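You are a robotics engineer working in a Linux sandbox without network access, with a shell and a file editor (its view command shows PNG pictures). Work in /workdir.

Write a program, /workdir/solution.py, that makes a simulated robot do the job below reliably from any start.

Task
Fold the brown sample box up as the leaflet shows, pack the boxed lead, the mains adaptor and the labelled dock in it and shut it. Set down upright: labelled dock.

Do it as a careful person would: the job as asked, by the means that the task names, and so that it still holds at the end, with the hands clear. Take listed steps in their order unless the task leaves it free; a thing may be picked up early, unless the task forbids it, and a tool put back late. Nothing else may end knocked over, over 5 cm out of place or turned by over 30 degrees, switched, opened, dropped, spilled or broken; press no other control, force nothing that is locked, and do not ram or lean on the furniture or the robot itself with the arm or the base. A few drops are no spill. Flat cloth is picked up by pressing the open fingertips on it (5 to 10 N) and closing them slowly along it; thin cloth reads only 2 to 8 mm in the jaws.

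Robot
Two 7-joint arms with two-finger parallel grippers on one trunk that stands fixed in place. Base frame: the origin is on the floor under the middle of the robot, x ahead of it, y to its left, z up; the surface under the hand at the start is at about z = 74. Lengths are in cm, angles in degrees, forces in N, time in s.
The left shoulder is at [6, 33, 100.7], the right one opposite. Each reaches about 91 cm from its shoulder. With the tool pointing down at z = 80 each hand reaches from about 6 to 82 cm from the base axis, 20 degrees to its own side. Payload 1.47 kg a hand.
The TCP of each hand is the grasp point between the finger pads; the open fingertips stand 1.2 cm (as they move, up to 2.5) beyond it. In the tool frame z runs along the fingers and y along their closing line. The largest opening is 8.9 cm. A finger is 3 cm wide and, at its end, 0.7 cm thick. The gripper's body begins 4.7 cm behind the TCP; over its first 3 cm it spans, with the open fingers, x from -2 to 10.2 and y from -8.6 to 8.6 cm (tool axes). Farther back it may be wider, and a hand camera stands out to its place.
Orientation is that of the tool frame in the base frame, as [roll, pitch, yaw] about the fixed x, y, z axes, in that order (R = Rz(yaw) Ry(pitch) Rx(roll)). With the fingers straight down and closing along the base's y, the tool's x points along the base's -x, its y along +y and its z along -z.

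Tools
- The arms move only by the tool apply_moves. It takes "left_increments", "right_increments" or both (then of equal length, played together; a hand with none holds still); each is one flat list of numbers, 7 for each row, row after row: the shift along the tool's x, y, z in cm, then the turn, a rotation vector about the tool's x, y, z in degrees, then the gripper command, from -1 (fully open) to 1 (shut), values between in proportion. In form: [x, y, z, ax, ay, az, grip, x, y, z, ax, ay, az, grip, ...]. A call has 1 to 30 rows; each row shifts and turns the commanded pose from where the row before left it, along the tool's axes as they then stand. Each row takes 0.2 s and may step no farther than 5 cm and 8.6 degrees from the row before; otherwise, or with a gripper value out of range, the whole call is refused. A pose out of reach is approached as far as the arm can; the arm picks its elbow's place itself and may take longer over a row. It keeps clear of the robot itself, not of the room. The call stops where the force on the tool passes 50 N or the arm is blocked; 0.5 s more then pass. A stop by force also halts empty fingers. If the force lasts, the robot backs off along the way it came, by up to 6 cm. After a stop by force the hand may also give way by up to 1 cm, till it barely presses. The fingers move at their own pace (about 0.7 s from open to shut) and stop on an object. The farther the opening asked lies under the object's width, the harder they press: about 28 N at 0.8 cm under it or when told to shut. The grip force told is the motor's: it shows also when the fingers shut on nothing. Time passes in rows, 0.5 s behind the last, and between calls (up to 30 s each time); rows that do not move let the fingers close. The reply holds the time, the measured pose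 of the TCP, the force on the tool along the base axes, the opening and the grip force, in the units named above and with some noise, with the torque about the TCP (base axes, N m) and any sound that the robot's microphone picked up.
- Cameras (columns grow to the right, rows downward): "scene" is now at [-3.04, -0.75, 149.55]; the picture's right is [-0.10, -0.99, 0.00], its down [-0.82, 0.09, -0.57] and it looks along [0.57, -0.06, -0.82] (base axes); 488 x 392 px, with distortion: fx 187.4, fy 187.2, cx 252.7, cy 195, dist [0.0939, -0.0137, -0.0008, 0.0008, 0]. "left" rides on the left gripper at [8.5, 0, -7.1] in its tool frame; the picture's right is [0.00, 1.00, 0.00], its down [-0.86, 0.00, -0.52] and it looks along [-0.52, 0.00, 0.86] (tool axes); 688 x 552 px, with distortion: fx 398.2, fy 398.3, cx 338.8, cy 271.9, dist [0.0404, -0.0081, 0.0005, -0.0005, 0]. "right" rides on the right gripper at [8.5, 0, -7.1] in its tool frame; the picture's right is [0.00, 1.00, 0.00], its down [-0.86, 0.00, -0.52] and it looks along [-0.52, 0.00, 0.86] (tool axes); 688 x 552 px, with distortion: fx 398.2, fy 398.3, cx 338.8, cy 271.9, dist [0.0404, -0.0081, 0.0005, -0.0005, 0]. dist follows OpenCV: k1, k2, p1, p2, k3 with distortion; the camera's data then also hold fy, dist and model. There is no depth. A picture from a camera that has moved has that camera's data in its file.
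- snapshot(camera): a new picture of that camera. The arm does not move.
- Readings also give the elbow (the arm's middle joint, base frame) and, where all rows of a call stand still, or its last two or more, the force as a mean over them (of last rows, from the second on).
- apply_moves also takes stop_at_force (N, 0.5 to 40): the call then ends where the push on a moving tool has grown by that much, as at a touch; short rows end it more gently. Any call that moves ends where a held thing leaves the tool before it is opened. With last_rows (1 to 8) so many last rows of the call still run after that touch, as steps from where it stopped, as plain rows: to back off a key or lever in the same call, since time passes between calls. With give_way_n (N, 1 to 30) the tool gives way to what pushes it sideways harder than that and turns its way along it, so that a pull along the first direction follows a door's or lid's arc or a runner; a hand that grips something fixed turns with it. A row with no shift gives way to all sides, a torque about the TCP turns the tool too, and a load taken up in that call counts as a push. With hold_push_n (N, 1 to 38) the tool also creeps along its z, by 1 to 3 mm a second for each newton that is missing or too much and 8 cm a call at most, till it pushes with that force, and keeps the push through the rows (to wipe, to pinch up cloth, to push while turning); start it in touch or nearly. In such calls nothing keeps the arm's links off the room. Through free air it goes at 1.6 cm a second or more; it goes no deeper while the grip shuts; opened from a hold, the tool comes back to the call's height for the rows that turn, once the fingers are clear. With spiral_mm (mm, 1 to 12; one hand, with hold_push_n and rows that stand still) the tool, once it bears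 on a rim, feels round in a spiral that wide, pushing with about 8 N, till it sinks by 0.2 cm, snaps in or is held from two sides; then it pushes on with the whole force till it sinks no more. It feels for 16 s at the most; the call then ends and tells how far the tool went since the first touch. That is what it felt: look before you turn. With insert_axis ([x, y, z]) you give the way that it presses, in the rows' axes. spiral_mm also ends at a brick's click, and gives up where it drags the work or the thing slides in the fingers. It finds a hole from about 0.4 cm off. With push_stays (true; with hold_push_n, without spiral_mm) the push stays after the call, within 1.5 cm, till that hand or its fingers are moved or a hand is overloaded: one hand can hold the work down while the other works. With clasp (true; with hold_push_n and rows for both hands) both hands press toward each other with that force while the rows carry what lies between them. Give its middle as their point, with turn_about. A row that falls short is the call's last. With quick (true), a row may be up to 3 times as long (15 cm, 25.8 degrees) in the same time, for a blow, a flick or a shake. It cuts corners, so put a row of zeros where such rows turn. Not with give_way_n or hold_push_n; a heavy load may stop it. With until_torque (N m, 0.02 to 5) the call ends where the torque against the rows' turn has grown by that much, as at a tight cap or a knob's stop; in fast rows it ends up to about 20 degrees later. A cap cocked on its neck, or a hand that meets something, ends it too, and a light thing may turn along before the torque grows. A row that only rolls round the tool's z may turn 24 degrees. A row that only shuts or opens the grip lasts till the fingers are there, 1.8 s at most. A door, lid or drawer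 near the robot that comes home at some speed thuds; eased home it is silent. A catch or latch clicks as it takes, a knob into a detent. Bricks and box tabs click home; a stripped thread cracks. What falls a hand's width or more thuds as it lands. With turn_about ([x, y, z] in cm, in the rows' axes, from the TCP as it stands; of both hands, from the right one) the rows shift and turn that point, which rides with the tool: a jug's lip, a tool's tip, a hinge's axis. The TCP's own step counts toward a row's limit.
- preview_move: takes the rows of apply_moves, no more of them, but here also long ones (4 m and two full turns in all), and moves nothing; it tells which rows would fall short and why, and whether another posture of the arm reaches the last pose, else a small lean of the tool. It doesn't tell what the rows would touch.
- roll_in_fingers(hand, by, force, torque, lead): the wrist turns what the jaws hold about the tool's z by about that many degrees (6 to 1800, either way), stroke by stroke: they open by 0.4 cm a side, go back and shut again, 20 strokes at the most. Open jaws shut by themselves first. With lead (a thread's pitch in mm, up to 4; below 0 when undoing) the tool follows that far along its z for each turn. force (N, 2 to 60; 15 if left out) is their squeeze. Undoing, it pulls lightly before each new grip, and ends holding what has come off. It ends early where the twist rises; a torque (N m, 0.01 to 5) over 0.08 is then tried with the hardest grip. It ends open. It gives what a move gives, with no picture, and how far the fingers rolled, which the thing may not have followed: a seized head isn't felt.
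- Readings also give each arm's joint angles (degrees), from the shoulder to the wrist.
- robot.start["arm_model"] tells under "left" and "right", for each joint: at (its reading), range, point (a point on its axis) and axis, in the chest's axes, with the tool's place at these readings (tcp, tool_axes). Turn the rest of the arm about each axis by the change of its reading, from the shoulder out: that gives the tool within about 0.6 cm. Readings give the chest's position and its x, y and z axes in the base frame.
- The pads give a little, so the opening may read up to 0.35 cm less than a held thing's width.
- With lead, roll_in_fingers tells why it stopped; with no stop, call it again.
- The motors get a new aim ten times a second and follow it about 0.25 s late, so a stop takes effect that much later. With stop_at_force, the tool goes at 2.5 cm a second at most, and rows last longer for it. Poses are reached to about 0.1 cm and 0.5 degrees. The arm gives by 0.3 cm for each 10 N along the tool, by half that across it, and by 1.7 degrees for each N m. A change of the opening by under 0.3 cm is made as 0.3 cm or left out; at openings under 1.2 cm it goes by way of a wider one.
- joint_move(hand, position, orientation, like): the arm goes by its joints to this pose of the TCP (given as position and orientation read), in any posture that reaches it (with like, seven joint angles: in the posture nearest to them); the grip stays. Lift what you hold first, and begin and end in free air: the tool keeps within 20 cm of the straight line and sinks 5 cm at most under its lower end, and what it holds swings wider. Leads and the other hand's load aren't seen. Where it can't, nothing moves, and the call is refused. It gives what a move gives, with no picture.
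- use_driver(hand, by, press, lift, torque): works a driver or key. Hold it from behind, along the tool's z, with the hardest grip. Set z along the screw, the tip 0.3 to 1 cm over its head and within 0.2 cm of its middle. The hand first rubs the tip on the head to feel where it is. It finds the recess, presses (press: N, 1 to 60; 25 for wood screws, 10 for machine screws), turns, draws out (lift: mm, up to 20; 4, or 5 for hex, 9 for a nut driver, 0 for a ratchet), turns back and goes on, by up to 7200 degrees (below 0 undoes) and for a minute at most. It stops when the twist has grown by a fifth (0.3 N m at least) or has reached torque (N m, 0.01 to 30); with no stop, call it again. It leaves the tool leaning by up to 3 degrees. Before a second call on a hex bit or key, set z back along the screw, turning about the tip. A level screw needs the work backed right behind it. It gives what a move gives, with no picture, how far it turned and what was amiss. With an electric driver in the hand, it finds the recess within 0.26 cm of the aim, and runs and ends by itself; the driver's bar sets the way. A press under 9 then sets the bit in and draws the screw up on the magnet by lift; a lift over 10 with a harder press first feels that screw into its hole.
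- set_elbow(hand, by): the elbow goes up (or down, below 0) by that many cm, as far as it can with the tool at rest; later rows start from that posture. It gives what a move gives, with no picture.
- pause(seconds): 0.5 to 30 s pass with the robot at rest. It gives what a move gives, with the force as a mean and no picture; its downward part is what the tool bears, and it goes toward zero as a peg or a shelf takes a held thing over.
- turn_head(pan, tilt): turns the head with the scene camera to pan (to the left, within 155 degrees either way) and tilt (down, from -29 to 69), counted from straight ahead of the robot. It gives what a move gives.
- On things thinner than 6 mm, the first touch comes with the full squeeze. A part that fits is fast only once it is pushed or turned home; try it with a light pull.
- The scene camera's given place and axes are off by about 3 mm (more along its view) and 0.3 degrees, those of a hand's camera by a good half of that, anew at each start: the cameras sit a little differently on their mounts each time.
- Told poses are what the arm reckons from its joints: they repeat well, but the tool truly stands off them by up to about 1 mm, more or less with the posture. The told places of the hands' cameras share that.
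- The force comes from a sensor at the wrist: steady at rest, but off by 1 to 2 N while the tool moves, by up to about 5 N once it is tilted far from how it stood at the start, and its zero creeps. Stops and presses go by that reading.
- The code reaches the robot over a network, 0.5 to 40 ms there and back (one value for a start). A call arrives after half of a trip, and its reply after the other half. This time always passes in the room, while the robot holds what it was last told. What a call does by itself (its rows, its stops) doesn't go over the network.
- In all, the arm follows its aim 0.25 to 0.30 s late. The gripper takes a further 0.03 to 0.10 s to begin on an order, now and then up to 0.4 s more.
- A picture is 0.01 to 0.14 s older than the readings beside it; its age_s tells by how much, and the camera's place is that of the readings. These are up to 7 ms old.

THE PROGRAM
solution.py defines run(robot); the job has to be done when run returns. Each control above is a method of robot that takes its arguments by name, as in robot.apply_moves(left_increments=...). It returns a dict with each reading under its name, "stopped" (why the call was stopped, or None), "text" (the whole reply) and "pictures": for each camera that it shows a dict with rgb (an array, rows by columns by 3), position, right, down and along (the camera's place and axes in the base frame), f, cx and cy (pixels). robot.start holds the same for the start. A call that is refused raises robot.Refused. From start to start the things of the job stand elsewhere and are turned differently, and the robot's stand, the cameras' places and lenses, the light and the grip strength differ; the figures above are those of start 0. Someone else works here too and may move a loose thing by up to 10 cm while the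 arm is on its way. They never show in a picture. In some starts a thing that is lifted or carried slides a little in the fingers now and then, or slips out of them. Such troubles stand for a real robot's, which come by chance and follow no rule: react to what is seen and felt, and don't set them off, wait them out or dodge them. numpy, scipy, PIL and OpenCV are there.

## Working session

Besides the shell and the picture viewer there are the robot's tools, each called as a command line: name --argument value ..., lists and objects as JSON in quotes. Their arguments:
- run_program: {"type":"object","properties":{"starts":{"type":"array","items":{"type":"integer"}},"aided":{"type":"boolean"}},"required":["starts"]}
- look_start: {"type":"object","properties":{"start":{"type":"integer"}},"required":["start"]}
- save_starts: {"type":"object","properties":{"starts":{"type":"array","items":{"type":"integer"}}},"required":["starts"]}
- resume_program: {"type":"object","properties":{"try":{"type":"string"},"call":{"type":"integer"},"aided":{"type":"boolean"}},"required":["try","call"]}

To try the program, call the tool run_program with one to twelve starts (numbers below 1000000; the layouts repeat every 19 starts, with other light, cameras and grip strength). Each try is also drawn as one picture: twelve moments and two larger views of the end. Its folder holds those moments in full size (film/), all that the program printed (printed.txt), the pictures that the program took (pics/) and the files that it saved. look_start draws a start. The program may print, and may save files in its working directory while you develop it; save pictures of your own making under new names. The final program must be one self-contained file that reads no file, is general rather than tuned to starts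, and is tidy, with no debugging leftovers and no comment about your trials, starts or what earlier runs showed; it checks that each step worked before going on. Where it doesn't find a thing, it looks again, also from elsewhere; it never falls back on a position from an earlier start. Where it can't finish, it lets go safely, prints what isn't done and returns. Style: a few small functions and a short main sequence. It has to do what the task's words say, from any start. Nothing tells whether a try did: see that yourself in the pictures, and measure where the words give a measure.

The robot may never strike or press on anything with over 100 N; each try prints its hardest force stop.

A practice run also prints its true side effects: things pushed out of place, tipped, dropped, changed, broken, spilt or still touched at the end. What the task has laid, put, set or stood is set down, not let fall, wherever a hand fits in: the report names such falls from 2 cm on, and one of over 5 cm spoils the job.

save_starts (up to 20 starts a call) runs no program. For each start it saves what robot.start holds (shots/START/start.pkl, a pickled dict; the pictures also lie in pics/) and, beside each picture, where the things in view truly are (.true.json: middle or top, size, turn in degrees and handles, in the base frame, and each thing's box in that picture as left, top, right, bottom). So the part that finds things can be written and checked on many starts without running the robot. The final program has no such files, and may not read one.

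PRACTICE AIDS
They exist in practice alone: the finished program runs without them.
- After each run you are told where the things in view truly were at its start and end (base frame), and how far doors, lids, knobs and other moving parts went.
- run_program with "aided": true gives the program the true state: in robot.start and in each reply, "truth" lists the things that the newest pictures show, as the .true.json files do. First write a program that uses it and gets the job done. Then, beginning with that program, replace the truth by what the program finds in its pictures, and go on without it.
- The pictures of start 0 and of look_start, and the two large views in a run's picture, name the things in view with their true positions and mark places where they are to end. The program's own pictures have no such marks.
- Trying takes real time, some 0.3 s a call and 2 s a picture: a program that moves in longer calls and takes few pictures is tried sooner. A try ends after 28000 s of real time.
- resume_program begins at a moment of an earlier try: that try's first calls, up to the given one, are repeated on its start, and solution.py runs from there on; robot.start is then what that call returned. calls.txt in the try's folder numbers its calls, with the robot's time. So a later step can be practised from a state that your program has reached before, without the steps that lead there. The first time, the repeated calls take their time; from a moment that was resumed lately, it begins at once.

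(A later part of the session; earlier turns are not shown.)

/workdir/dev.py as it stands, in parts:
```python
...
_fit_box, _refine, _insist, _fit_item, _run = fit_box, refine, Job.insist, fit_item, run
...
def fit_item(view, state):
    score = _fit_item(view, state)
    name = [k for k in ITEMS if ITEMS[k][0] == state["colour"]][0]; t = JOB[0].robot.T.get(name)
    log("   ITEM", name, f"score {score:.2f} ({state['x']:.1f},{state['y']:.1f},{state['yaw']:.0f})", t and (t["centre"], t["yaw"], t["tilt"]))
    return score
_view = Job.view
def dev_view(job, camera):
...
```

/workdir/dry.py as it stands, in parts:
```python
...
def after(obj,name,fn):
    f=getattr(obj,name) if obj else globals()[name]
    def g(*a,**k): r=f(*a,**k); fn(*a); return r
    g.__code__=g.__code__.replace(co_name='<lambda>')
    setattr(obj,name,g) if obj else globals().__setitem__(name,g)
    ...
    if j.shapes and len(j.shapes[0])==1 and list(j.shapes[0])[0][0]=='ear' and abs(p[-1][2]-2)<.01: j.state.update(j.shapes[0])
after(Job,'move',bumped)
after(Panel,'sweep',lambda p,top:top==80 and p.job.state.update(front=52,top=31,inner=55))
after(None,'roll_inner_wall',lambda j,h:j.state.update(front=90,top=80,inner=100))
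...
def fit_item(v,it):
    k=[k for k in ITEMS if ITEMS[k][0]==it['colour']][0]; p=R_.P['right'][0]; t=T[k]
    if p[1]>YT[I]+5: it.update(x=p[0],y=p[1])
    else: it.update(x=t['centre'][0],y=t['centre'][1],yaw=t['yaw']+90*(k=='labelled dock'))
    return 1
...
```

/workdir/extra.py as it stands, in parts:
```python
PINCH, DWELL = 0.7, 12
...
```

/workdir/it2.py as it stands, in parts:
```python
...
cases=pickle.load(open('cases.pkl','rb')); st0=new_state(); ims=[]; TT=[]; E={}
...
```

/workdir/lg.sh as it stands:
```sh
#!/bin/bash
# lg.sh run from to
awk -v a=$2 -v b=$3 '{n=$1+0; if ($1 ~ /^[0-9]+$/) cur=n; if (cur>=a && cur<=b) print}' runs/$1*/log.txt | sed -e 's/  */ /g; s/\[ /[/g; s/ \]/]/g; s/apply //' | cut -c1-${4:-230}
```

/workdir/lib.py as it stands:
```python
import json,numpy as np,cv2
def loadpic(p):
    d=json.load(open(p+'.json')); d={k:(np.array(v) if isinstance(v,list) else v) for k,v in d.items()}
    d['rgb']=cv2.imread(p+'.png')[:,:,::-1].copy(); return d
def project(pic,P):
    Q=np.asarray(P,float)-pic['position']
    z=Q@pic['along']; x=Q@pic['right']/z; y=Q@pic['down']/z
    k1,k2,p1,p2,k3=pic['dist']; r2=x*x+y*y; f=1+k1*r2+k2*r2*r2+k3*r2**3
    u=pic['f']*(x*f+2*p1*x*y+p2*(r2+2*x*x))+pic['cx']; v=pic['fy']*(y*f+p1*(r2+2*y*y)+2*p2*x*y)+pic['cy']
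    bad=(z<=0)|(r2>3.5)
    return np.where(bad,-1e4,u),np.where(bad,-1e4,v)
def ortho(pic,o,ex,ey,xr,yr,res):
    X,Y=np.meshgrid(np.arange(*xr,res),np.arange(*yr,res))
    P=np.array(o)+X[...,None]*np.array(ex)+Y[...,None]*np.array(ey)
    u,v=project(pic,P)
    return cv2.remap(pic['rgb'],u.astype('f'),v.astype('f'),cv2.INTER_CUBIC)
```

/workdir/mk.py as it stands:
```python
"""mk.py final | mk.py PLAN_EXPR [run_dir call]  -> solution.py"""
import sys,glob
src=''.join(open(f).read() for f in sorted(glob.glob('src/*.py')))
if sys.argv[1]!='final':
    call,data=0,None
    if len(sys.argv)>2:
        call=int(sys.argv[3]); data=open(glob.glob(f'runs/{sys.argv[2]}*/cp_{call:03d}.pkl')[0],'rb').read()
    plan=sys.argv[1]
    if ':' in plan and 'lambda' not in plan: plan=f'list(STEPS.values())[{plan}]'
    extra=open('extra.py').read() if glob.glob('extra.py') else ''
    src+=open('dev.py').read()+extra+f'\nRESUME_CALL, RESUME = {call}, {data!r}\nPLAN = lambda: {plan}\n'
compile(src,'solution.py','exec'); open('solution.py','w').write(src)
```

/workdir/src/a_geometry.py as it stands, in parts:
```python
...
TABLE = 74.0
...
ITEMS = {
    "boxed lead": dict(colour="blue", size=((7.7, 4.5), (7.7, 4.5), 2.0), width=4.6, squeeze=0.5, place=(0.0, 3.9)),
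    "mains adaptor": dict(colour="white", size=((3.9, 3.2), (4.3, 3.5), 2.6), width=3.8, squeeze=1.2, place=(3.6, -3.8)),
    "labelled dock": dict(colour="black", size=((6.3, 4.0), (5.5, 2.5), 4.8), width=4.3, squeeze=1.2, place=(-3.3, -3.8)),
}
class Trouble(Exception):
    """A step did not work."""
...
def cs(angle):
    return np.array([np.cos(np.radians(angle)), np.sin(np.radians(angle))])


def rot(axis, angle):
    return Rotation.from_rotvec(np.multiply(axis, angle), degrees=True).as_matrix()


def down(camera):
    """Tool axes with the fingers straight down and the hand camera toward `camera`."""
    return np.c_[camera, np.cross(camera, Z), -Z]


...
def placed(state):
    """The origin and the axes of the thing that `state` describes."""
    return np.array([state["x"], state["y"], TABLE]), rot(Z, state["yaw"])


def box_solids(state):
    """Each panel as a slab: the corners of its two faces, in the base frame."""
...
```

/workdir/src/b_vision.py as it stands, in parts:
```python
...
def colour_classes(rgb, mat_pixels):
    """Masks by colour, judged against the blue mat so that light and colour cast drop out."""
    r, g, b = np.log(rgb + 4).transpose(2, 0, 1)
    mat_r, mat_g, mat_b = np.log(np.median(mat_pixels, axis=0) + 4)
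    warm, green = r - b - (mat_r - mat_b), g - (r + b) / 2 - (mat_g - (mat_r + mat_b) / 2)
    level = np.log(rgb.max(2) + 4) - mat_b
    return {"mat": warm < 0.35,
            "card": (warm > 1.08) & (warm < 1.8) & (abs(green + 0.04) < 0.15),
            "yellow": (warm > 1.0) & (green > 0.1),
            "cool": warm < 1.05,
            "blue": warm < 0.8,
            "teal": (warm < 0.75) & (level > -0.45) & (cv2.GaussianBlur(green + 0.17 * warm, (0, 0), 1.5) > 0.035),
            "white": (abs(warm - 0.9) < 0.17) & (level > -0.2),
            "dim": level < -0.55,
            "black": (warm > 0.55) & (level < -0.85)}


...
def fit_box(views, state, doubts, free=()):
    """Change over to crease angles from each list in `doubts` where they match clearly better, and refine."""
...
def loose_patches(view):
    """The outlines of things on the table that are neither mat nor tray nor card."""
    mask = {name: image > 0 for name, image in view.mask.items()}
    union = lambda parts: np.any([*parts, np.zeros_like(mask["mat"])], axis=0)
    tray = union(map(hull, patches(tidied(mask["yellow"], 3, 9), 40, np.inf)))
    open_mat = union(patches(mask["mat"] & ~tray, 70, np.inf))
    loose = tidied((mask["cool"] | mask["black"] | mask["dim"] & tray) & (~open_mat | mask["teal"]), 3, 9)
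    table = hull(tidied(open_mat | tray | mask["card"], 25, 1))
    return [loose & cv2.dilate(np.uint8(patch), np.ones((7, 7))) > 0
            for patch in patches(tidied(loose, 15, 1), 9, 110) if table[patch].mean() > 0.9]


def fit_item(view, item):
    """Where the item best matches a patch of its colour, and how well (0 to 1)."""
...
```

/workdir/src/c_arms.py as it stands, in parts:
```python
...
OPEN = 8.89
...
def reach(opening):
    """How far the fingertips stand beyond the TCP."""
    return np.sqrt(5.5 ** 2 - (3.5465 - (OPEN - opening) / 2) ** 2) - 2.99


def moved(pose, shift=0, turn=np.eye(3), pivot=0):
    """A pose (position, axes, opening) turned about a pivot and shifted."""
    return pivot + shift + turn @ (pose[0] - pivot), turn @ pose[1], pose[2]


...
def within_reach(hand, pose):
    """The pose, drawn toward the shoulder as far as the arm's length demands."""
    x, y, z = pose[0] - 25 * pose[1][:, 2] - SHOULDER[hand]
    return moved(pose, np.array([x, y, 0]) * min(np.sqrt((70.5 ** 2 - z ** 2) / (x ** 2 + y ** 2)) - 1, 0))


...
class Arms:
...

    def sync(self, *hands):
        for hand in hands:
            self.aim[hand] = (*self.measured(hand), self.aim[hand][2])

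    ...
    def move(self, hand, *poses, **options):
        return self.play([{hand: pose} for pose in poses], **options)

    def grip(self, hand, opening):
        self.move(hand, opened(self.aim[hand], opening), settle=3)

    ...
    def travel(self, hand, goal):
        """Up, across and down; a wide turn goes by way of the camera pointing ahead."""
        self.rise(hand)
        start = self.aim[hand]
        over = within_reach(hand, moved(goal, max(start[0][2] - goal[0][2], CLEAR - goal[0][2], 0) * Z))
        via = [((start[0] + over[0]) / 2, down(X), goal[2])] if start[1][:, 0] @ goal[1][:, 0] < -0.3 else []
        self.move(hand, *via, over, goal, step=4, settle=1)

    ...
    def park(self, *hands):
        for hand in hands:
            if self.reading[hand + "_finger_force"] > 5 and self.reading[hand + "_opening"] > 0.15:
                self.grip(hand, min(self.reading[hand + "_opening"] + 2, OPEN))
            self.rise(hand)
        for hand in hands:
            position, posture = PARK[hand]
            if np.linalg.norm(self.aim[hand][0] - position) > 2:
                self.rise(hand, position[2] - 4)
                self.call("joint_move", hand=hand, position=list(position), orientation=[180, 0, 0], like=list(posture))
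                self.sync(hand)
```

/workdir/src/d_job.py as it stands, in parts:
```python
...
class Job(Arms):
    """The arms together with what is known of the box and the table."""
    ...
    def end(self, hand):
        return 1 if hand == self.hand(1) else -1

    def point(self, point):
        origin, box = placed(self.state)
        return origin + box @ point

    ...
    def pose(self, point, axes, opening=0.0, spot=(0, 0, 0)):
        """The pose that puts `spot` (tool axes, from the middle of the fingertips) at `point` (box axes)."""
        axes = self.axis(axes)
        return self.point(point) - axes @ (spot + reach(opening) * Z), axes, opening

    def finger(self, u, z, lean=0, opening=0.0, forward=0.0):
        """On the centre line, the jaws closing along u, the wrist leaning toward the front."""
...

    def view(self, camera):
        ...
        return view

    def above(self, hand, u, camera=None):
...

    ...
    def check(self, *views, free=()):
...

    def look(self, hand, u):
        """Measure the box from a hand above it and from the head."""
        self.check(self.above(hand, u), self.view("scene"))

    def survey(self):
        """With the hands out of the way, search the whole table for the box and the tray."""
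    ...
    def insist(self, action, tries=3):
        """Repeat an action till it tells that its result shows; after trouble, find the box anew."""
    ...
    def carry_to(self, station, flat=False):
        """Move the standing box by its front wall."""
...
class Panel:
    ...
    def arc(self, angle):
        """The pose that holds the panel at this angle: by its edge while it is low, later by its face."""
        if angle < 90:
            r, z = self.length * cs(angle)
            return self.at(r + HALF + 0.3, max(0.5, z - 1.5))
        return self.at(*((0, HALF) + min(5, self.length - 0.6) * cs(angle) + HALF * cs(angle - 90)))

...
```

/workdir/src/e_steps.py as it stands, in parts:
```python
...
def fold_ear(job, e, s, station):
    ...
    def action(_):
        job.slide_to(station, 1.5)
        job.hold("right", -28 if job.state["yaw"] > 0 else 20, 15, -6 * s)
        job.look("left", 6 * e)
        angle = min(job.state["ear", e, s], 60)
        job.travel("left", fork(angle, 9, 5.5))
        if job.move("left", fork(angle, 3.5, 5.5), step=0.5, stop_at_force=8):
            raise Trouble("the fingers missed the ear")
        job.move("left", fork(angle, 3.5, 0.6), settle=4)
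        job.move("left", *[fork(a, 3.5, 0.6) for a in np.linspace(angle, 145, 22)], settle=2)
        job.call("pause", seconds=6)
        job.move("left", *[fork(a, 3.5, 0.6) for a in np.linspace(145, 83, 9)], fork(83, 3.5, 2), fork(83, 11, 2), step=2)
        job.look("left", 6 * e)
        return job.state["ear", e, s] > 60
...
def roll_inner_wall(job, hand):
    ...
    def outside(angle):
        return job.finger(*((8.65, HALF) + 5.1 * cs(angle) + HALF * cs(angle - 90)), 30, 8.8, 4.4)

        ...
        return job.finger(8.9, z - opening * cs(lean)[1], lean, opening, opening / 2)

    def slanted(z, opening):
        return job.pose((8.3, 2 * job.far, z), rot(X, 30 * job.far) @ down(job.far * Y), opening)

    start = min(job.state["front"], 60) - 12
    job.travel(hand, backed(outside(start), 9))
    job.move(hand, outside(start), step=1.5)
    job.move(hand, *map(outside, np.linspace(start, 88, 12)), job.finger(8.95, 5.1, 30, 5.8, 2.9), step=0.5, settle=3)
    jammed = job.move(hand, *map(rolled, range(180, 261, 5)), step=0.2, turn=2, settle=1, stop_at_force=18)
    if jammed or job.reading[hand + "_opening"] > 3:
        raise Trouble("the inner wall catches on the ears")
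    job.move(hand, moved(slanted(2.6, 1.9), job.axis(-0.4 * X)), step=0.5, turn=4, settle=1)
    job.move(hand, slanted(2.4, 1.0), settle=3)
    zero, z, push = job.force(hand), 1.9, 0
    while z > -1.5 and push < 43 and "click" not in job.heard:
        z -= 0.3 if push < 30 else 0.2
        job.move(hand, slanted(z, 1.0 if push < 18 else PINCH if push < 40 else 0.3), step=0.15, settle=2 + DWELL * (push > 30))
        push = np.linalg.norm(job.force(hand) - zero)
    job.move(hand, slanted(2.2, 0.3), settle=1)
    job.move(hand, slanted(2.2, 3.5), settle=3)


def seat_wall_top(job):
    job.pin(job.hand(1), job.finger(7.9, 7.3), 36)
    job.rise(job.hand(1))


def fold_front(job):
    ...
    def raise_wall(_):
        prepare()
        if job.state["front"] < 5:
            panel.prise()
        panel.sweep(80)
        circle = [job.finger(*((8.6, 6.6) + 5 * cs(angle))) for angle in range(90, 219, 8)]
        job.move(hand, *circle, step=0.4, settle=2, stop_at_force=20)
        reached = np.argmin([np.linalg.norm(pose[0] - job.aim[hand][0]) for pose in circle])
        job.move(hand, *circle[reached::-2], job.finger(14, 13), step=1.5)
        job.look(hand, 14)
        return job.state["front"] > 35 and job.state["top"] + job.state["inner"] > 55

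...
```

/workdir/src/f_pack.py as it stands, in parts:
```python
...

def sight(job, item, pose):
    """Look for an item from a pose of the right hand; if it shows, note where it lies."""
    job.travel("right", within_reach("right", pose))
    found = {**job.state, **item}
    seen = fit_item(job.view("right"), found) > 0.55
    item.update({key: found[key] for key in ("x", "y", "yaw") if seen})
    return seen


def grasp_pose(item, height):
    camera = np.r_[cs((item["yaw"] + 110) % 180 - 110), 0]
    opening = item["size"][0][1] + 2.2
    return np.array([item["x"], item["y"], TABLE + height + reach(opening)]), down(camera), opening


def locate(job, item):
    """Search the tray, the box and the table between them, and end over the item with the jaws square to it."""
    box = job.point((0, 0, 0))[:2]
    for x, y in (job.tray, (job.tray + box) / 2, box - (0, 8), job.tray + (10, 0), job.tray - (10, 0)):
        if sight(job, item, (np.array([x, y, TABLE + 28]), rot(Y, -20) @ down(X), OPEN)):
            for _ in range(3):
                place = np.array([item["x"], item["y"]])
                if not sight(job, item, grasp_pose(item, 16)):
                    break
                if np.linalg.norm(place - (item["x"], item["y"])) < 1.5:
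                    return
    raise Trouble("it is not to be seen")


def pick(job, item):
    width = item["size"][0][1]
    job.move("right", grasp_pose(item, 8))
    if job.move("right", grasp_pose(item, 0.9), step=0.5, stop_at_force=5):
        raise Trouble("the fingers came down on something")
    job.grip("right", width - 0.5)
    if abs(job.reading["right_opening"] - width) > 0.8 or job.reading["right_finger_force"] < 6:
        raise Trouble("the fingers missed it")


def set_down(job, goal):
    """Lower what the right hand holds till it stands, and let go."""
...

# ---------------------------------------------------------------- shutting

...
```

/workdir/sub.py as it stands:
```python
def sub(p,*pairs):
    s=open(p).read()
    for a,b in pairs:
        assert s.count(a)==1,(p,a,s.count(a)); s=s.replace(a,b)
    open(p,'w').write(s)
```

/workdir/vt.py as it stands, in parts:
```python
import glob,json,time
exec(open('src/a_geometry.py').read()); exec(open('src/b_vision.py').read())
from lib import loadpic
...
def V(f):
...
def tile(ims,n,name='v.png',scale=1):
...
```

View /workdir/v.png

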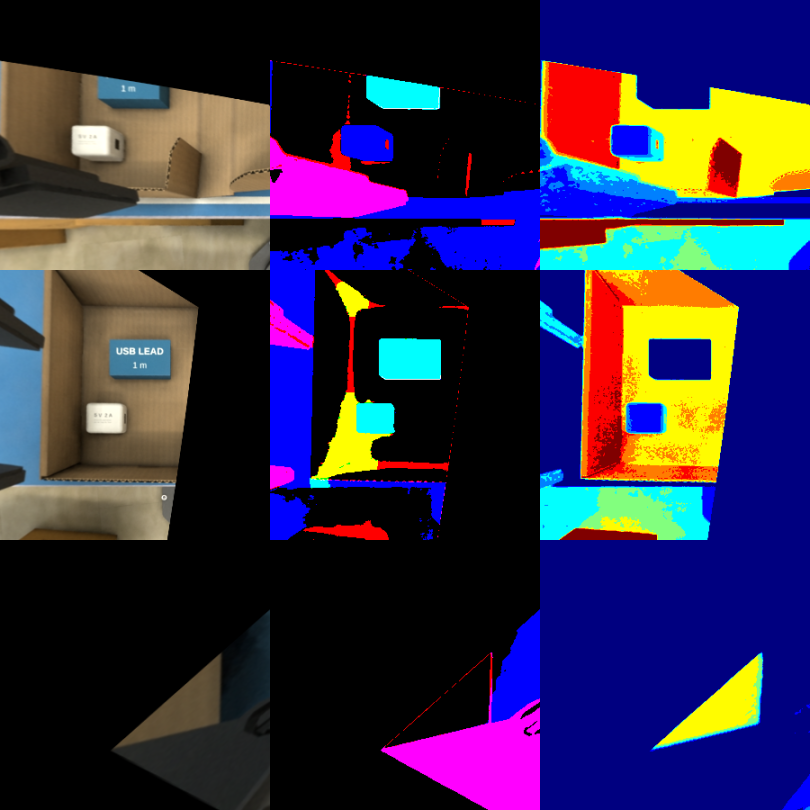

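```bash
cd /workdir && python3 - <<'E'
from sub import sub
sub('src/b_vision.py',('mask["cool"] | mask["black"] | mask["dim"] & tray','mask["cool"] | mask["dim"] & tray'),('"cool": warm < 1.05','"cool": warm < 1.08'),('(level < -0.85)}','(level < -0.7)}'))
s=open('src/f_pack.py').read()
a,b=s.index('def sight'),s.index('# ---------------------------------------------------------------- shutting')
s=s[:a]+'''def sight(job, item, pose):
    """Look for an item from a pose of the right hand; if it shows, note where it lies."""
    job.travel("right", within_reach("right", pose))
    found, match = fit_item(job.view("right"), {**job.state, **item})
    item.update({key: found[key] for key in ("x", "y", "yaw") if match > 0.55})
    return match > 0.55


def grasp_pose(item, height):
    camera, opening = np.r_[cs((item["yaw"] + 65) % 180 - 65), 0], item["width"] + 2.1
    return np.array([item["x"], item["y"], TABLE + height + reach(opening)]), down(camera), opening


def locate(job, item):
    """Search the tray, the box and the table between them, and end over the item with the jaws square to it."""
    box = job.point((0, 0, 0))[:2]
    for x, y in (job.tray, box - (0, 4), (job.tray + box) / 2, job.tray + (10, 6), job.tray + (-6, 6)):
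        job.park("right")
        if sight(job, item, (np.array([x, y, TABLE + 28]), rot(Y, -20) @ down(X), OPEN)):
            for _ in range(3):
                place = np.array([item["x"], item["y"]])
                if not sight(job, item, grasp_pose(item, 17)):
                    break
                if np.linalg.norm(place - (item["x"], item["y"])) < 1.5:
                    return
    raise Trouble("it is not to be seen")


def pick(job, item):
    job.move("right", grasp_pose(item, 8))
    if job.move("right", grasp_pose(item, 0.7), step=0.5, stop_at_force=5) and job.aim["right"][0][2] > grasp_pose(item, 1.2)[0][2]:
        raise Trouble("the fingers came down on something")
    job.grip("right", item["width"] - item["squeeze"])
    if not job.holds("right"):
        job.grip("right", 1.5)
    if not job.holds("right"):
        raise Trouble("the fingers missed it")


def set_down(job, goal):
    """Lower what the right hand holds till it stands, and let go."""
    if not job.move("right", moved(goal, 1.2 * Z), step=0.5, stop_at_force=4, carrying=True):
        job.move("right", moved(goal, -0.6 * Z), step=0.12, stop_at_force=3, carrying=True)
    job.grip("right", job.reading["right_opening"] + 1.4)


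def carry(job, goal):
    """Take what the right hand holds over the card to its place; after trouble, take it back."""
    start = job.aim["right"]
    corners = np.vstack([solid.reshape(-1, 3) for solid in box_solids(job.state)])
    lift = (corners[corners[:, 1] < job.state["y"] + 12, 2].max() - TABLE + 1.5) * Z
    try:
        job.move("right", moved(start, lift), moved(goal, lift), step=2, turn=6, settle=1, carrying=True)
        job.confirm()
    except Trouble:
        if job.holds("right"):
            job.move("right", moved(start, lift), step=2, turn=6, carrying=True)
            set_down(job, start)
        raise
    set_down(job, goal)


def pack_item(job, item):
    def action(_):
        job.carry_to("pack", flat=True)
        locate(job, item)
        pick(job, item)
        u, beyond = item["place"]
        goal = job.pose((u, job.far * beyond, 0.6), down(job.end("left") * X), job.aim["right"][2])
        carry(job, goal)
        return sight(job, item, moved(job.aim["right"], 17 * Z)) and np.linalg.norm(goal[0][:2] - (item["x"], item["y"])) < 2
    job.insist(action, 5)


def pack(job):
    job.shapes = []
    job.survey()
    for item in ITEMS.values():
        pack_item(job, {**item, "x": job.tray[0], "y": job.tray[1], "yaw": 0.0})


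'''+s[b:]
open('src/f_pack.py','w').write(s)
sub('src/c_arms.py',('''    def sync(self, *hands):''','''    def holds(self, hand):
        return self.reading[hand + "_finger_force"] > 5 and self.reading[hand + "_opening"] > 0.15

    def sync(self, *hands):'''),
('''            if self.reading[hand + "_finger_force"] > 5 and self.reading[hand + "_opening"] > 0.15:
''','''            if self.holds(hand):
'''))
sub('src/d_job.py',('''    def look(self, hand, u):''','''    def confirm(self):
        """Make sure from the head's camera that nothing has moved the box."""
        state = dict(self.state)
        if not fit_box([self.view("scene")], state, []) or np.linalg.norm(placed(state)[0] - placed(self.state)[0]) > 1.3:
            raise Trouble("the box is not where it was")

    def look(self, hand, u):'''),
('''    def look(self, hand, u):
        """Measure the box from a hand above it and from the head."""
        self.check(self.above(hand, u), self.view("scene"))''','''    def look(self, hand, u, camera=None):
        """Measure the box from a hand above it and from the head."""
        self.check(self.above(hand, u, camera), self.view("scene"))'''),
('max(0.5, z - 1.5)','max(0.5, z - 2.4)'))
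sub('src/e_steps.py',
('''        job.look("left", 6 * e)
        angle =''','''        job.look("left", 5 * e, e * X)
        angle ='''),
('''        job.look("left", 6 * e)
        return job.state["ear", e, s] > 60
    job.shapes = [{("ear", e, s): angle} for angle in (83, 25, 10, -5, -20, -35)]''','''        job.state["ear", e, s] = 83
        job.look("left", 5 * e, e * X)
        return job.state["ear", e, s] > 60
    job.shapes = [{("ear", e, s): angle} for angle in range(-50, 40, 8)]'''),
('HALF * cs(angle - 90)), 30, 8.8, 4.4)','HALF * cs(angle - 90)), 48, 8.8, 4.4)'),
('''job.finger(8.95, 5.1, 30, 5.8, 2.9), step=0.5, settle=3)''','''*[job.finger(8.95, 5.1, lean, 5.8, 2.9) for lean in (48, 48, 48, 48, 30)], step=0.5, turn=3, settle=1)'''),
('''    while z > -1.5 and push < 43 and "click" not in job.heard:
        z -= 0.3 if push < 30 else 0.2
        job.move(hand, slanted(z, 1.0 if push < 18 else PINCH if push < 40 else 0.3), step=0.15, settle=2 + DWELL * (push > 30))
''','''    while z > -1.5 and push < 38 and "click" not in job.heard:
        z -= 0.3 if push < 30 else 0.2
        job.move(hand, slanted(z, 1.0 if push < 18 else 0.3), step=0.15, settle=2)
'''),
('''job.finger(7.9, 7.3), 36)''','''job.finger(7.9, 7.3), 38)'''),
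('''range(90, 219, 8)''','''range(90, 227, 8)'''),
('''step=0.4, settle=2, stop_at_force=20)
''','''step=0.4, settle=10, stop_at_force=20)
'''))
sub('dev.py',('''    score = _fit_item(view, state)
''','''    state, score = _fit_item(view, state)
'''),('''    name = [k for k in ITEMS if ITEMS[k][0] == state["colour"]][0]''','''    name = [k for k in ITEMS if ITEMS[k]["colour"] == state["colour"]][0]'''),('''    return score
''','''    return state, score
'''))
sub('dry.py',('''ITEMS[k][0]==it['colour']''','''ITEMS[k]['colour']==it['colour']'''),('''    return 1
''','''    return it,1
Job.confirm=lambda s:None
'''))
E
python3 it2.py | tail -5; python3 dry.py 5 10 11 6; python3 mk.py 6: 043_start0 425
```

```text
ns/043_start0/pics/508_right mains adaptor NOTVIS 0.72 [  0.  -1. -74.]
boxed lead 32 score min/med 0.84 0.9 rms [0.21 0.13 0.79] max [0.65 0.35 3.  ]
mains adaptor 28 score min/med 0.77 0.9 rms [0.16 0.14 2.14] max [0.33 0.33 5.  ]
labelled dock 14 score min/med 0.79 0.93 rms [0.2  0.15 2.19] max [0.43 0.32 4.  ]
0.2047136752836166 0.5329909324645996
5 t=339 calls=128 pics=29 [('Not yet:', Trouble('it does not stay as it should')), ('Not yet:', Trouble('it does not stay as it should')), ('Not yet:', Trouble('it does not stay as it should')), ('Not done: folding the ears, folding the front wall, folding the back wall, bending the flap and the wings, packing, shutting the lid (it does not stay as it should).',)]
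     l:prise<bend<fold_sides 4.4 [24. 28. 77.] [ 10. -32.  12. 181.  13.  27. 103.]
     l:travel<sweep<fold<bend<fold_sides 4.1 [24. 28. 78.] [ 10. -37.  11. 181.  12.  33.  98.]
10 t=376 calls=140 pics=30 [('Not yet:', Trouble('it does not stay as it should')), ('Not yet:', Trouble('it does not stay as it should')), ('Not yet:', Trouble('it does not stay as it should')), ('Not done: folding the ears, folding the front wall, folding the back wall, bending the flap and the wings, packing, shutting the lid (it does not stay as it should).',)]
11 t=379 calls=141 pics=30 [('Not yet:', Trouble('it does not stay as it should')), ('Not yet:', Trouble('it does not stay as it should')), ('Not yet:', Trouble('it does not stay as it should')), ('Not done: folding the ears, folding the front wall, folding the back wall, bending the flap and the wings, packing, shutting the lid (it does not stay as it should).',)]
6 t=344 calls=129 pics=29 [('Not yet:', Trouble('it does not stay as it should')), ('Not yet:', Trouble('it does not stay as it should')), ('Not yet:', Trouble('it does not stay as it should')), ('Not done: folding the ears, folding the front wall, folding the back wall, bending the flap and the wings, packing, shutting the lid (it does not stay as it should).',)]
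     l:prise<bend<fold_sides 1.0 [24. 24. 77.] [ 20. -26.  12. 181.  13.  24. 114.]
     l:travel<sweep<fold<bend<fold_sides 0.7 [24. 24. 78.] [ 19. -31.  12. 181.  12.  29. 109.]
```

```bash
cd /workdir && python3 - <<'E'
from sub import sub
sub('dry.py',("after(Job,'move',bumped)\n",""))
sub('src/e_steps.py',('for angle in range(-50, 40, 8)]','for angle in (83, *range(-50, 40, 8))]'))
E
python3 dry.py 0 10 11 | cut -c1-200; python3 mk.py 6: 043_start0 425
```

```text
0 t=1017 calls=397 pics=77 [('The box is folded, packed and shut.',)]
10 t=1123 calls=440 pics=80 [('The box is folded, packed and shut.',)]
11 t=1123 calls=434 pics=80 [('The box is folded, packed and shut.',)]
```

resume_program --try "runs/043_start0" --call 425 --aided true

```text
start 0: the program ran to its end; ended at 1147 s after 96 calls; force stops 0; side effects: none; picture: runs/044_start0/film.png
truly, at the start (base frame, cm): brown sample box middle [54.1, 20.8, 74.1], turned 145.0 degrees; boxed lead middle [50.1, -39.2, 75.4], turned 157.0 degrees; brown sample box inside top [54.0, 20.7, 74.3], turned 145.0 degrees; mains adaptor middle [53.5, -31.8, 75.7], turned 152.0 degrees; labelled dock middle [57.1, -24.1, 76.8], turned 159.0 degrees; brown sample box back wall middle [47.3, 11.2, 74.1], turned to -0.0 degrees (shut 90.0, open 0.0); brown sample box lid middle [40.8, 1.9, 74.1], turned to 0.0 degrees (shut 90.0, open 0.0); brown sample box right back ear middle [35.9, 19.9, 74.1], turned to 0.0 degrees (shut 90.0, open 0.0); brown sample box right lid wing middle [29.8, 9.2, 74.1], turned to 0.0 degrees (shut 90.0, open 0.0); brown sample box right side middle [42.4, 29.1, 74.1], turned to 0.0 degrees (shut 90.0, open 0.0); brown sample box left back ear middle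 [59.3, 3.4, 74.1], turned to 0.0 degrees (shut 90.0, open 0.0); yellow tray middle [53.5, -31.8, 74.6], turned 155.0 degrees; brown sample box lid flap middle [34.5, -6.9, 74.1], turned to -0.0 degrees (shut 90.0, open 0.0); brown sample box left lid wing middle [51.3, -6.0, 74.1], turned to 0.0 degrees (shut 90.0, open 0.0); brown sample box left side middle [65.8, 12.6, 74.1], turned to 0.0 degrees (shut 90.0, open 0.0); brown sample box front wall middle [60.9, 30.5, 74.1], turned to -0.0 degrees (shut 90.0, open 0.0)
truly, at the end (base frame, cm): yellow tray middle [53.2, -33.3, 74.6], turned 155.0 degrees; brown sample box wall top middle [43.3, 29.9, 80.4], turned to 92.3 degrees (shut 90.0, open 0.0); brown sample box front wall middle [43.3, 30.2, 77.3], turned to 89.6 degrees (shut 90.0, open 0.0); brown sample box inner wall middle [43.3, 29.6, 77.3], turned to 87.9 degrees (shut 90.0, open 0.0); brown sample box lid flap middle [43.3, 29.2, 77.1], turned to 86.6 degrees (shut 90.0, open 0.0); polishing cloth middle [84.4, -42.8, 76.2], its own corners [[84.2, -40.5, 74.3], [74.8, -43.6, 74.1], [86.6, -39.5, 79.1], [95.9, -44.1, 74.1]], 19% lying open; brown sample box lid middle [43.1, 21.0, 80.1], turned to 92.6 degrees (shut 90.0, open 0.0); brown sample box right lid wing middle [32.5, 21.5, 77.7], turned to 90.8 degrees (shut 90.0, open 0.0); brown sample box right side middle [32.0, 21.8, 77.3], turned to 89.5 degrees (shut 90.0, open 0.0)
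truly, parts that move: brown sample box back wall turns from 90 (shut) to 0 (open) degrees: -0 at the start, -1.1 to 90.4 on the way, 89.7 at the end; brown sample box lid turns from 90 (shut) to 0 (open) degrees: 0 at the start, -1.3 to 92.6 on the way, 92.6 at the end; brown sample box right back ear turns from 90 (shut) to 0 (open) degrees: 0 at the start, -48.9 to 143.4 on the way, 89.6 at the end; brown sample box right lid wing turns from 90 (shut) to 0 (open) degrees: 0 at the start, 0 to 154.4 on the way, 90.8 at the end; brown sample box right side turns from 90 (shut) to 0 (open) degrees: 0 at the start, 0 to 152.3 on the way, 89.5 at the end; brown sample box left back ear turns from 90 (shut) to 0 (open) degrees: 0 at the start, -27.9 to 142.4 on the way, 89.6 at the end; brown sample box lid flap turns from 90 (shut) to 0 (open) degrees: -0 at the start, -0 to 115.1 on the way, 86.6 at the end; brown sample box left lid wing turns from 90 (shut) to 0 (open) degrees: 0 at the start, 0 to 157 on the way, 92.2 at the end
Not yet: left hand out of reach, approached as far as the arm can: row 12 (row 12: the arm would meet the other arm; short by 1.0 cm and 3.0 degrees)
DONE
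t=1146 calls=521 (42.5,21.9,89.1) err(-0.7,0.3,0.1) tilt 0/0 fr=91/90 to=90/92 in=90/88 ba=90/90 li=91/93 fl=87/87 s+=91/90 w+=92/91 e++=86/90 e-+=87/90 s-=88/90 w-=93/92 e+-=86/90 e--=86/90
```

```bash
cd /workdir && ./lg.sh 044_start0 425 600 200 | grep "ITEM\|FIT\|##\|close_lid\|seat\|grip\|carry<\|STEP" | grep -v "travel<\|park<" | sed -e 's/<pack_item//; s/<pack//; s/<shut//; s/ q\[[^]]*\]//; s/ s+=.*//' 
```

```text
 FIT 108cm 0.1s (42.9,21.3,89.3) err(-0.2,0.3,0.3) tilt 0/0 fr=90/90 to=90/80 in=90/100 ba=26 fl=58/58
 ITEM boxed lead score 0.83 (49.9,-39.1,157) ([50.1, -39.2, 75.4], 157.0, 0)
 ITEM boxed lead score 0.88 (49.9,-39.1,157) ([50.1, -39.2, 75.4], 157.0, 0)
434 950s grip<pick r[50. -39.1 76.8] F[0.2 -0.2 3.4] w4.6/13 {adaptor[53.4 -32.4 75.7 152. 0.] dock[56.9 -24.9 76.8 159. 0.] tray[53.3 -32.6 74.6 155. 0.]} 
435 957s carry r[47.6 1.8 93.6] F[0.2 -0.6 -0.5] w4.5/13 {ba=27
436 959s carry r[46.5 21.3 93.6] F[0. -0.5 -0.4] w4.5/13 {lead[46.6 21.4 92.2 -90. 1.]} 
 FIT 85cm 0.1s (42.5,21.2,89.9) err(-0.6,0.2,0.9) tilt 0/0 fr=89/90 to=90/80 in=90/100 ba=27/27 fl=58/58
438 966s set_down<carry r[46.6 21.3 79.] F[0.3 -0.7 -0.5] w4.5/13 {lead[46.6 21.4 77.5 -90. 0.]} 
439 967s set_down<carry r[46.6 21.2 77.9] F[0.5 -0.4 -0.5] w4.5/13 {lead[46.5 21.4 76.5 -90. 1.]} 
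440 970s set_down<carry r[46.6 21.2 76.8] F[0.3 -0.7 0.3] w4.5/13 {lead[46.6 21.4 75.3 -90. 0.]} STOP stopped in row 12 (right hand): the force on the tool changed by as much as was asked; t
441 972s grip<set_down<carry r[46.6 21.2 76.8] F[0.2 -0.4 -0.1] w5.9/0 
 ITEM boxed lead score 0.95 (46.5,21.4,88) ([46.6, 21.4, 75.3], -90.0, 0)
 ITEM mains adaptor score 0.94 (53.4,-32.4,152) ([53.4, -32.4, 75.7], 152.0, 0)
 ITEM mains adaptor score 0.91 (53.2,-32.3,152) ([53.4, -32.4, 75.7], 152.0, 0)
453 990s grip<pick r[53.3 -32.3 76.9] F[0.3 -0.3 2.] w3.8/28 {dock[56.6 -25.6 76.8 159. 0.] tray[53.1 -33.2 74.6 155. 0.]} 
454 997s carry r[43.3 7.7 93.7] F[0. -0.4 -0.8] w3.8/28 {adaptor[43.4 7.8 92.5 -126. 1.]} 
455 1000s carry r[39.1 24.8 93.7] F[0. -0.4 -0.6] w3.8/27 {adaptor[39.1 25. 92.5 -91. 1.]} 
 FIT 108cm 0.1s (42.5,21.2,89.9) err(-0.6,0.2,0.9) tilt 0/0 fr=89/90 to=90/80 in=90/100 ba=27/27 fl=58/58
457 1006s set_down<carry r[39. 24.8 79.] F[0.1 -0.6 -0.5] w3.8/28 {adaptor[39. 24.9 77.8 -91. 1.]} 
458 1008s set_down<carry r[39. 24.8 78.1] F[0. -0.6 -0.7] w3.8/28 {adaptor[39. 24.9 76.8 -91. 1.]} 
459 1011s set_down<carry r[39. 24.8 76.9] F[0.1 -0.8 0.3] w3.8/28 {adaptor[39. 24.9 75.6 -91. 0.]} STOP stopped in row 13 (right hand): the force on the tool changed by as much as was asked;
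460 1012s grip<set_down<carry r[39. 24.8 76.9] F[0.2 -0.4 -0.2] w5.2/0 
 ITEM mains adaptor score 0.93 (38.9,25.0,-92) ([39.0, 24.9, 75.6], -91.0, 0)
 ITEM labelled dock score 0.89 (56.5,-25.5,69) ([56.6, -25.6, 76.8], 159.0, 0)
 ITEM labelled dock score 0.94 (56.6,-25.8,71) ([56.6, -25.6, 76.8], 159.0, 0)
472 1032s grip<pick r[56.7 -25.7 76.8] F[0.8 -0.4 3.1] w4.4/28 
473 1038s carry r[41.1 12.7 93.7] F[0.1 -0.6 -0.6] w4.4/28 {dock[41.2 12.7 93.7 177. 1.]} 
474 1040s carry r[38.9 18.2 93.7] F[-0.1 -0.7 -0.6] w4.4/28 {dock[38.9 18.2 93.7 180. 1.]} 
 FIT 94cm 0.1s (42.5,21.2,89.8) err(-0.6,0.2,0.8) tilt 0/0 fr=89/90 to=90/80 in=90/100 ba=27/27 fl=58/58
476 1047s set_down<carry r[38.9 18.1 79.] F[0. -0.5 -0.7] w4.4/28 {dock[38.9 18. 79. 180. 1.]} 
477 1048s set_down<carry r[38.9 18.1 78.] F[0. -0.6 -0.4] w4.4/28 {dock[38.9 18. 78. 180. 1.]} 
478 1051s set_down<carry r[38.9 18.1 76.8] F[-0.3 -0.8 0.3] w4.4/28 {dock[38.9 18. 76.7 180. 0.]} STOP stopped in row 13 (right hand): the force on the tool changed by as much as was asked; 
479 1052s grip<set_down<carry r[38.9 18.1 76.8] F[0. -0.5 -0.1] w5.8/0 
 ITEM labelled dock score 0.83 (38.9,17.1,-94) ([38.9, 18.0, 76.7], 180.0, 0)
== CP 482 STEP shut
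 FIT 98cm 0.1s (42.9,21.3,89.4) err(-0.2,0.3,0.4) tilt 0/0 fr=90/90 to=90/80 in=90/100 ba=26/27 fl=60/58
## Not yet: left hand out of reach, approached as far as the arm can: row 12 (row 12: the arm would meet the other arm; short by 1.0 cm and 3.0 degrees)
 FIT 173cm 0.2s (43.1,21.3,88.9) err(-0.0,0.3,-0.1) tilt 0/0 fr=89/90 to=90/80 in=90/100 ba=26/27 fl=60/58
493 1077s close_lid l[43.4 32.5 80.2] F[-1. -0.1 0.6] w7.0/0 
495 1083s close_lid r[42.4 -10.1 78.] F[1. -0.8 -2.6] w0.0/23 
496 1090s close_lid r[42.8 9.2 87.9] F[0.6 -2.1 -2.9] w0.0/22 {ba=82 li=6 e-+=89 e--=89 adaptor[39. 25.3 75.6 -91. 0.] dock[38.9 18.4 76.7 -180. 0.]} 
497 1092s close_lid r[42.7 9.9 87.3] F[1.6 -1.9 -2.6] w0.0/22 {ba=85} 
498 1097s close_lid r[42.9 16.6 85.9] F[1.5 -2.9 -2.1] w0.0/23 {ba=90 li=56 e-+=90 e--=90 box[43.2 21.6 74.1 179. 0.] lead[46.6 21.9 75.3 -90. 0.] dock[38.9 18.6 76.7 180. 0.]} 
499 1100s close_lid l[43.4 33.4 89.3] F[-1. -0.1 1.] w7.0/0 
500 1106s close_lid l[43.3 30.8 83.3] F[-0.3 2.7 -0.4] w7.0/0 r[42.9 18.4 84.9] F[1. -4.6 0.5] w0.0/22 {li=69 fl=114} 
501 1108s close_lid l[43.3 30.9 82.5] F[-1.6 2.6 4.3] w7.0/1 r[43. 18.9 84.6] F[0.8 -5.8 1.6] w0.0/23 {li=73 fl=115 lead[46.6 22.3 75.3 -90. 0.] adaptor[39. 25.8 75.6 -91. 0.]} 
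502 1110s close_lid l[43.4 32.7 80.1] F[-1.1 2. 1.2] w7.0/0 {li=76 fl=99 lead[46.6 21.9 75.3 -90. 0.] adaptor[39. 25.4 75.6 -91. 0.]} 
503 1115s close_lid r[43. 23.7 82.3] F[0.3 -3. 2.6] w0.0/22 {li=92 fl=88} 
504 1118s close_lid r[43. 23.8 82.3] F[-2.4 -6.5 11.1] w0.0/23 
505 1120s rise<close_lid r[43. 23.8 90.9] F[0.8 -0.8 -2.1] w0.0/23 
506 1121s close_lid l[43.5 37.6 80.8] F[-1. 0. 0.4] w7.0/0 
 FIT 142cm 0.2s (43.1,21.8,88.8) err(0.0,0.2,-0.2) tilt 0/0 fr=90/90 to=90/80 in=90/100 ba=91/90 li=91/92 fl=87/88
514 1136s press<pin<seat_wall_top l[43.2 29.6 83.7] F[-0.8 0.1 0.4] w0.0/23 
515 1139s press<pin<seat_wall_top l[43.4 29.5 82.9] F[-14. -0.2 32.1] w0.0/22 {to=93 in=88 fl=86} 
516 1141s rise<seat_wall_top l[43.2 29.6 90.4] F[-0.7 0.3 0.5] w0.0/22 
 FIT 82cm 0.1s (42.5,21.9,89.1) err(-0.7,0.3,0.1) tilt 0/0 fr=91/90 to=90/92 in=90/88 ba=90/90 li=91/93 fl=87/87
## DONE
## t=1146 calls=521 (42.5,21.9,89.1) err(-0.7,0.3,0.1) tilt 0/0 fr=91/90 to=90/92 in=90/88 ba=90/90 li=91/93 fl=87/87
```

View /workdir/runs/044_start0/film.png

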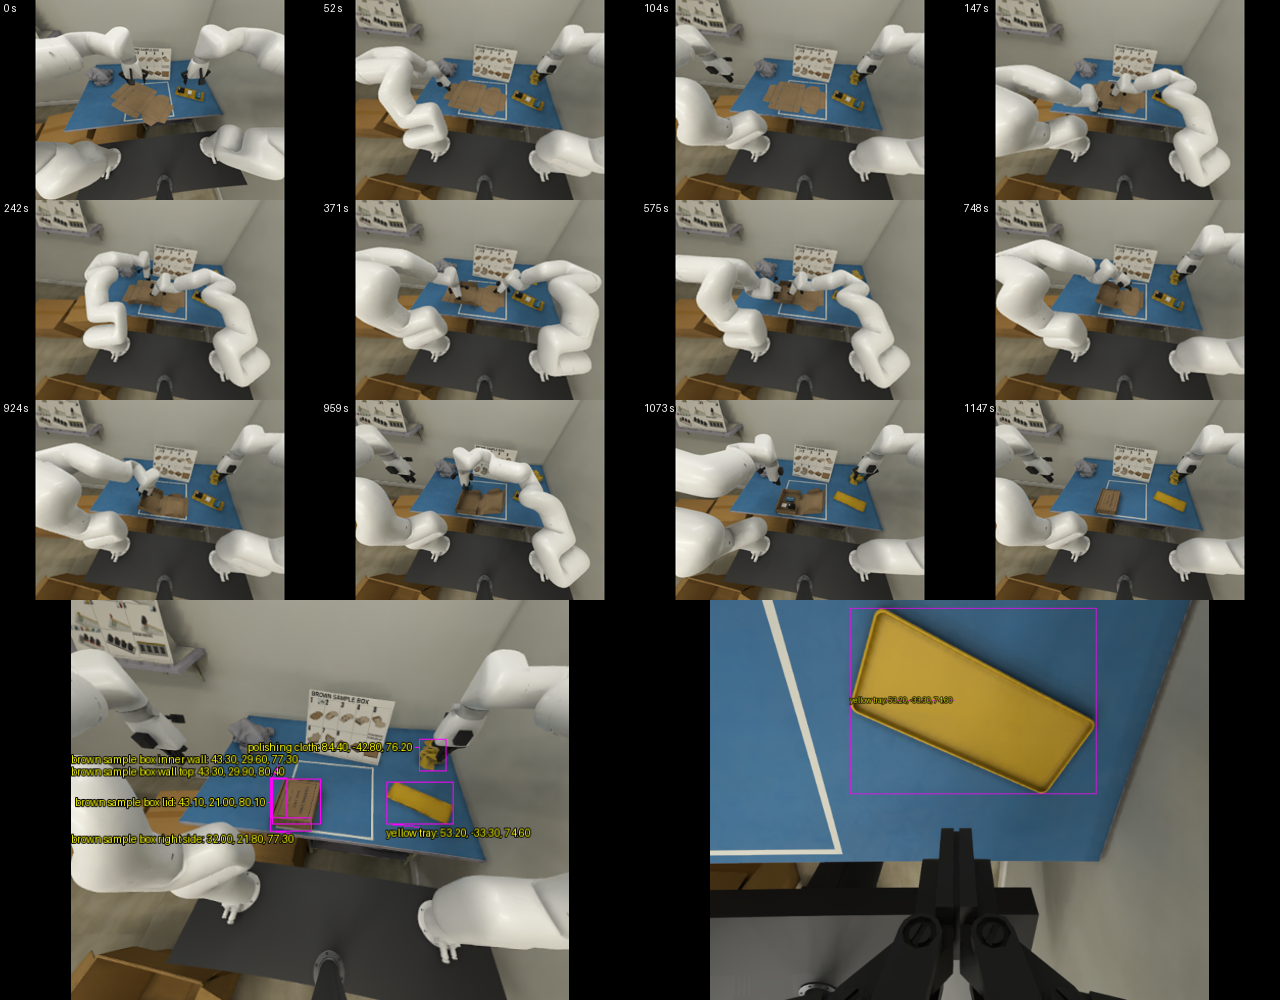

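```bash
cd /workdir && ./lg.sh 043_start6 1 30 210 | grep -v "snaps\|joint\|rise<" | sed -e 's/ q\[[^]]*\]//'; ls runs/043_start6/pics/*.png | tr '\n' ' '; python3 - <<'E'
exec(open('vt.py').read())
fs=sorted(glob.glob('runs/043_start6/pics/*_left.png'))[1:]
ims=[cv2.imread(f)[...,::-1] for f in fs]
for f in ('shots/6/pics/000_scene','shots/9/pics/000_scene'):
    v=V(f); ims.append(cv2.resize(np.uint8(np.clip(v.rgb*1.2,0,255))[450:1140,150:703].transpose(1,0,2)[::-1,::-1],(688,552)))
tile(ims,2,scale=0.85)
E
```

```text
3 8s turn_ survey<shirt 
 FIT 161cm 0.0s (48.8,29.2,-121.5) err(-0.0,-0.1,-0.5) tilt 0/0
6 13s travel<above<shirt l[61.9 50.5 100.4] F[0. 0.2 -0.1] w0.0/21 e[20.6 39.5 125.8] 
8 18s travel<press<pin l[51.1 33.2 84.1] F[-0.2 0. 0.] w0.0/22 e[17.5 35.3 128.1] 
9 21s press<pin<shirt l[51.1 33.2 77.1] F[-0.2 0.1 0.1] w0.0/22 
10 23s press<pin<shirt l[51.2 33.2 76.7] F[-5.1 -0. 13.5] w0.0/22 
12 26s drag<shirt l[50.3 30.1 76.7] F[1.7 4.9 10.] w0.0/22 {box[48.5 27.1 74.1 -31. 0.]} 
13 28s drag<shirt l[49.1 26.7 76.7] F[1.7 5.3 10.2] w0.0/23 {box[47.9 24.8 74.1 -30. 0.]} 
14 30s drag<shirt l[47.9 23.1 76.7] F[0.5 5.4 10.9] w0.0/22 {box[47.4 22.7 74.1 -30. 0.]} 
15 32s drag<shirt l[46.7 19.6 76.7] F[1.6 4.7 10.3] w0.0/22 {box[46.9 20.6 74.1 -29. 0.]} 
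19 37s turn_ survey<shirt 
 FIT 160cm 0.0s (46.8,20.5,-119.3) err(-0.1,-0.1,-0.3) tilt 0/0
21 42s travel<above<shirt l[61.7 46.3 100.2] F[-0.1 0.1 0.1] w0.0/22 e[19.8 38.3 126.5] 
## DONE
== CP 22 END
## t=42 calls=23 (46.8,20.5,-119.3) err(-0.1,-0.1,-0.3) tilt 0/0
runs/043_start6/pics/000_left.png runs/043_start6/pics/000_right.png runs/043_start6/pics/000_scene.png runs/043_start6/pics/005_scene.png runs/043_start6/pics/006_scene.png runs/043_start6/pics/008_left.png runs/043_start6/pics/014_scene.png runs/043_start6/pics/025_scene.png runs/043_start6/pics/028_left.png runs/043_start6/pics/029_scene.png 
```

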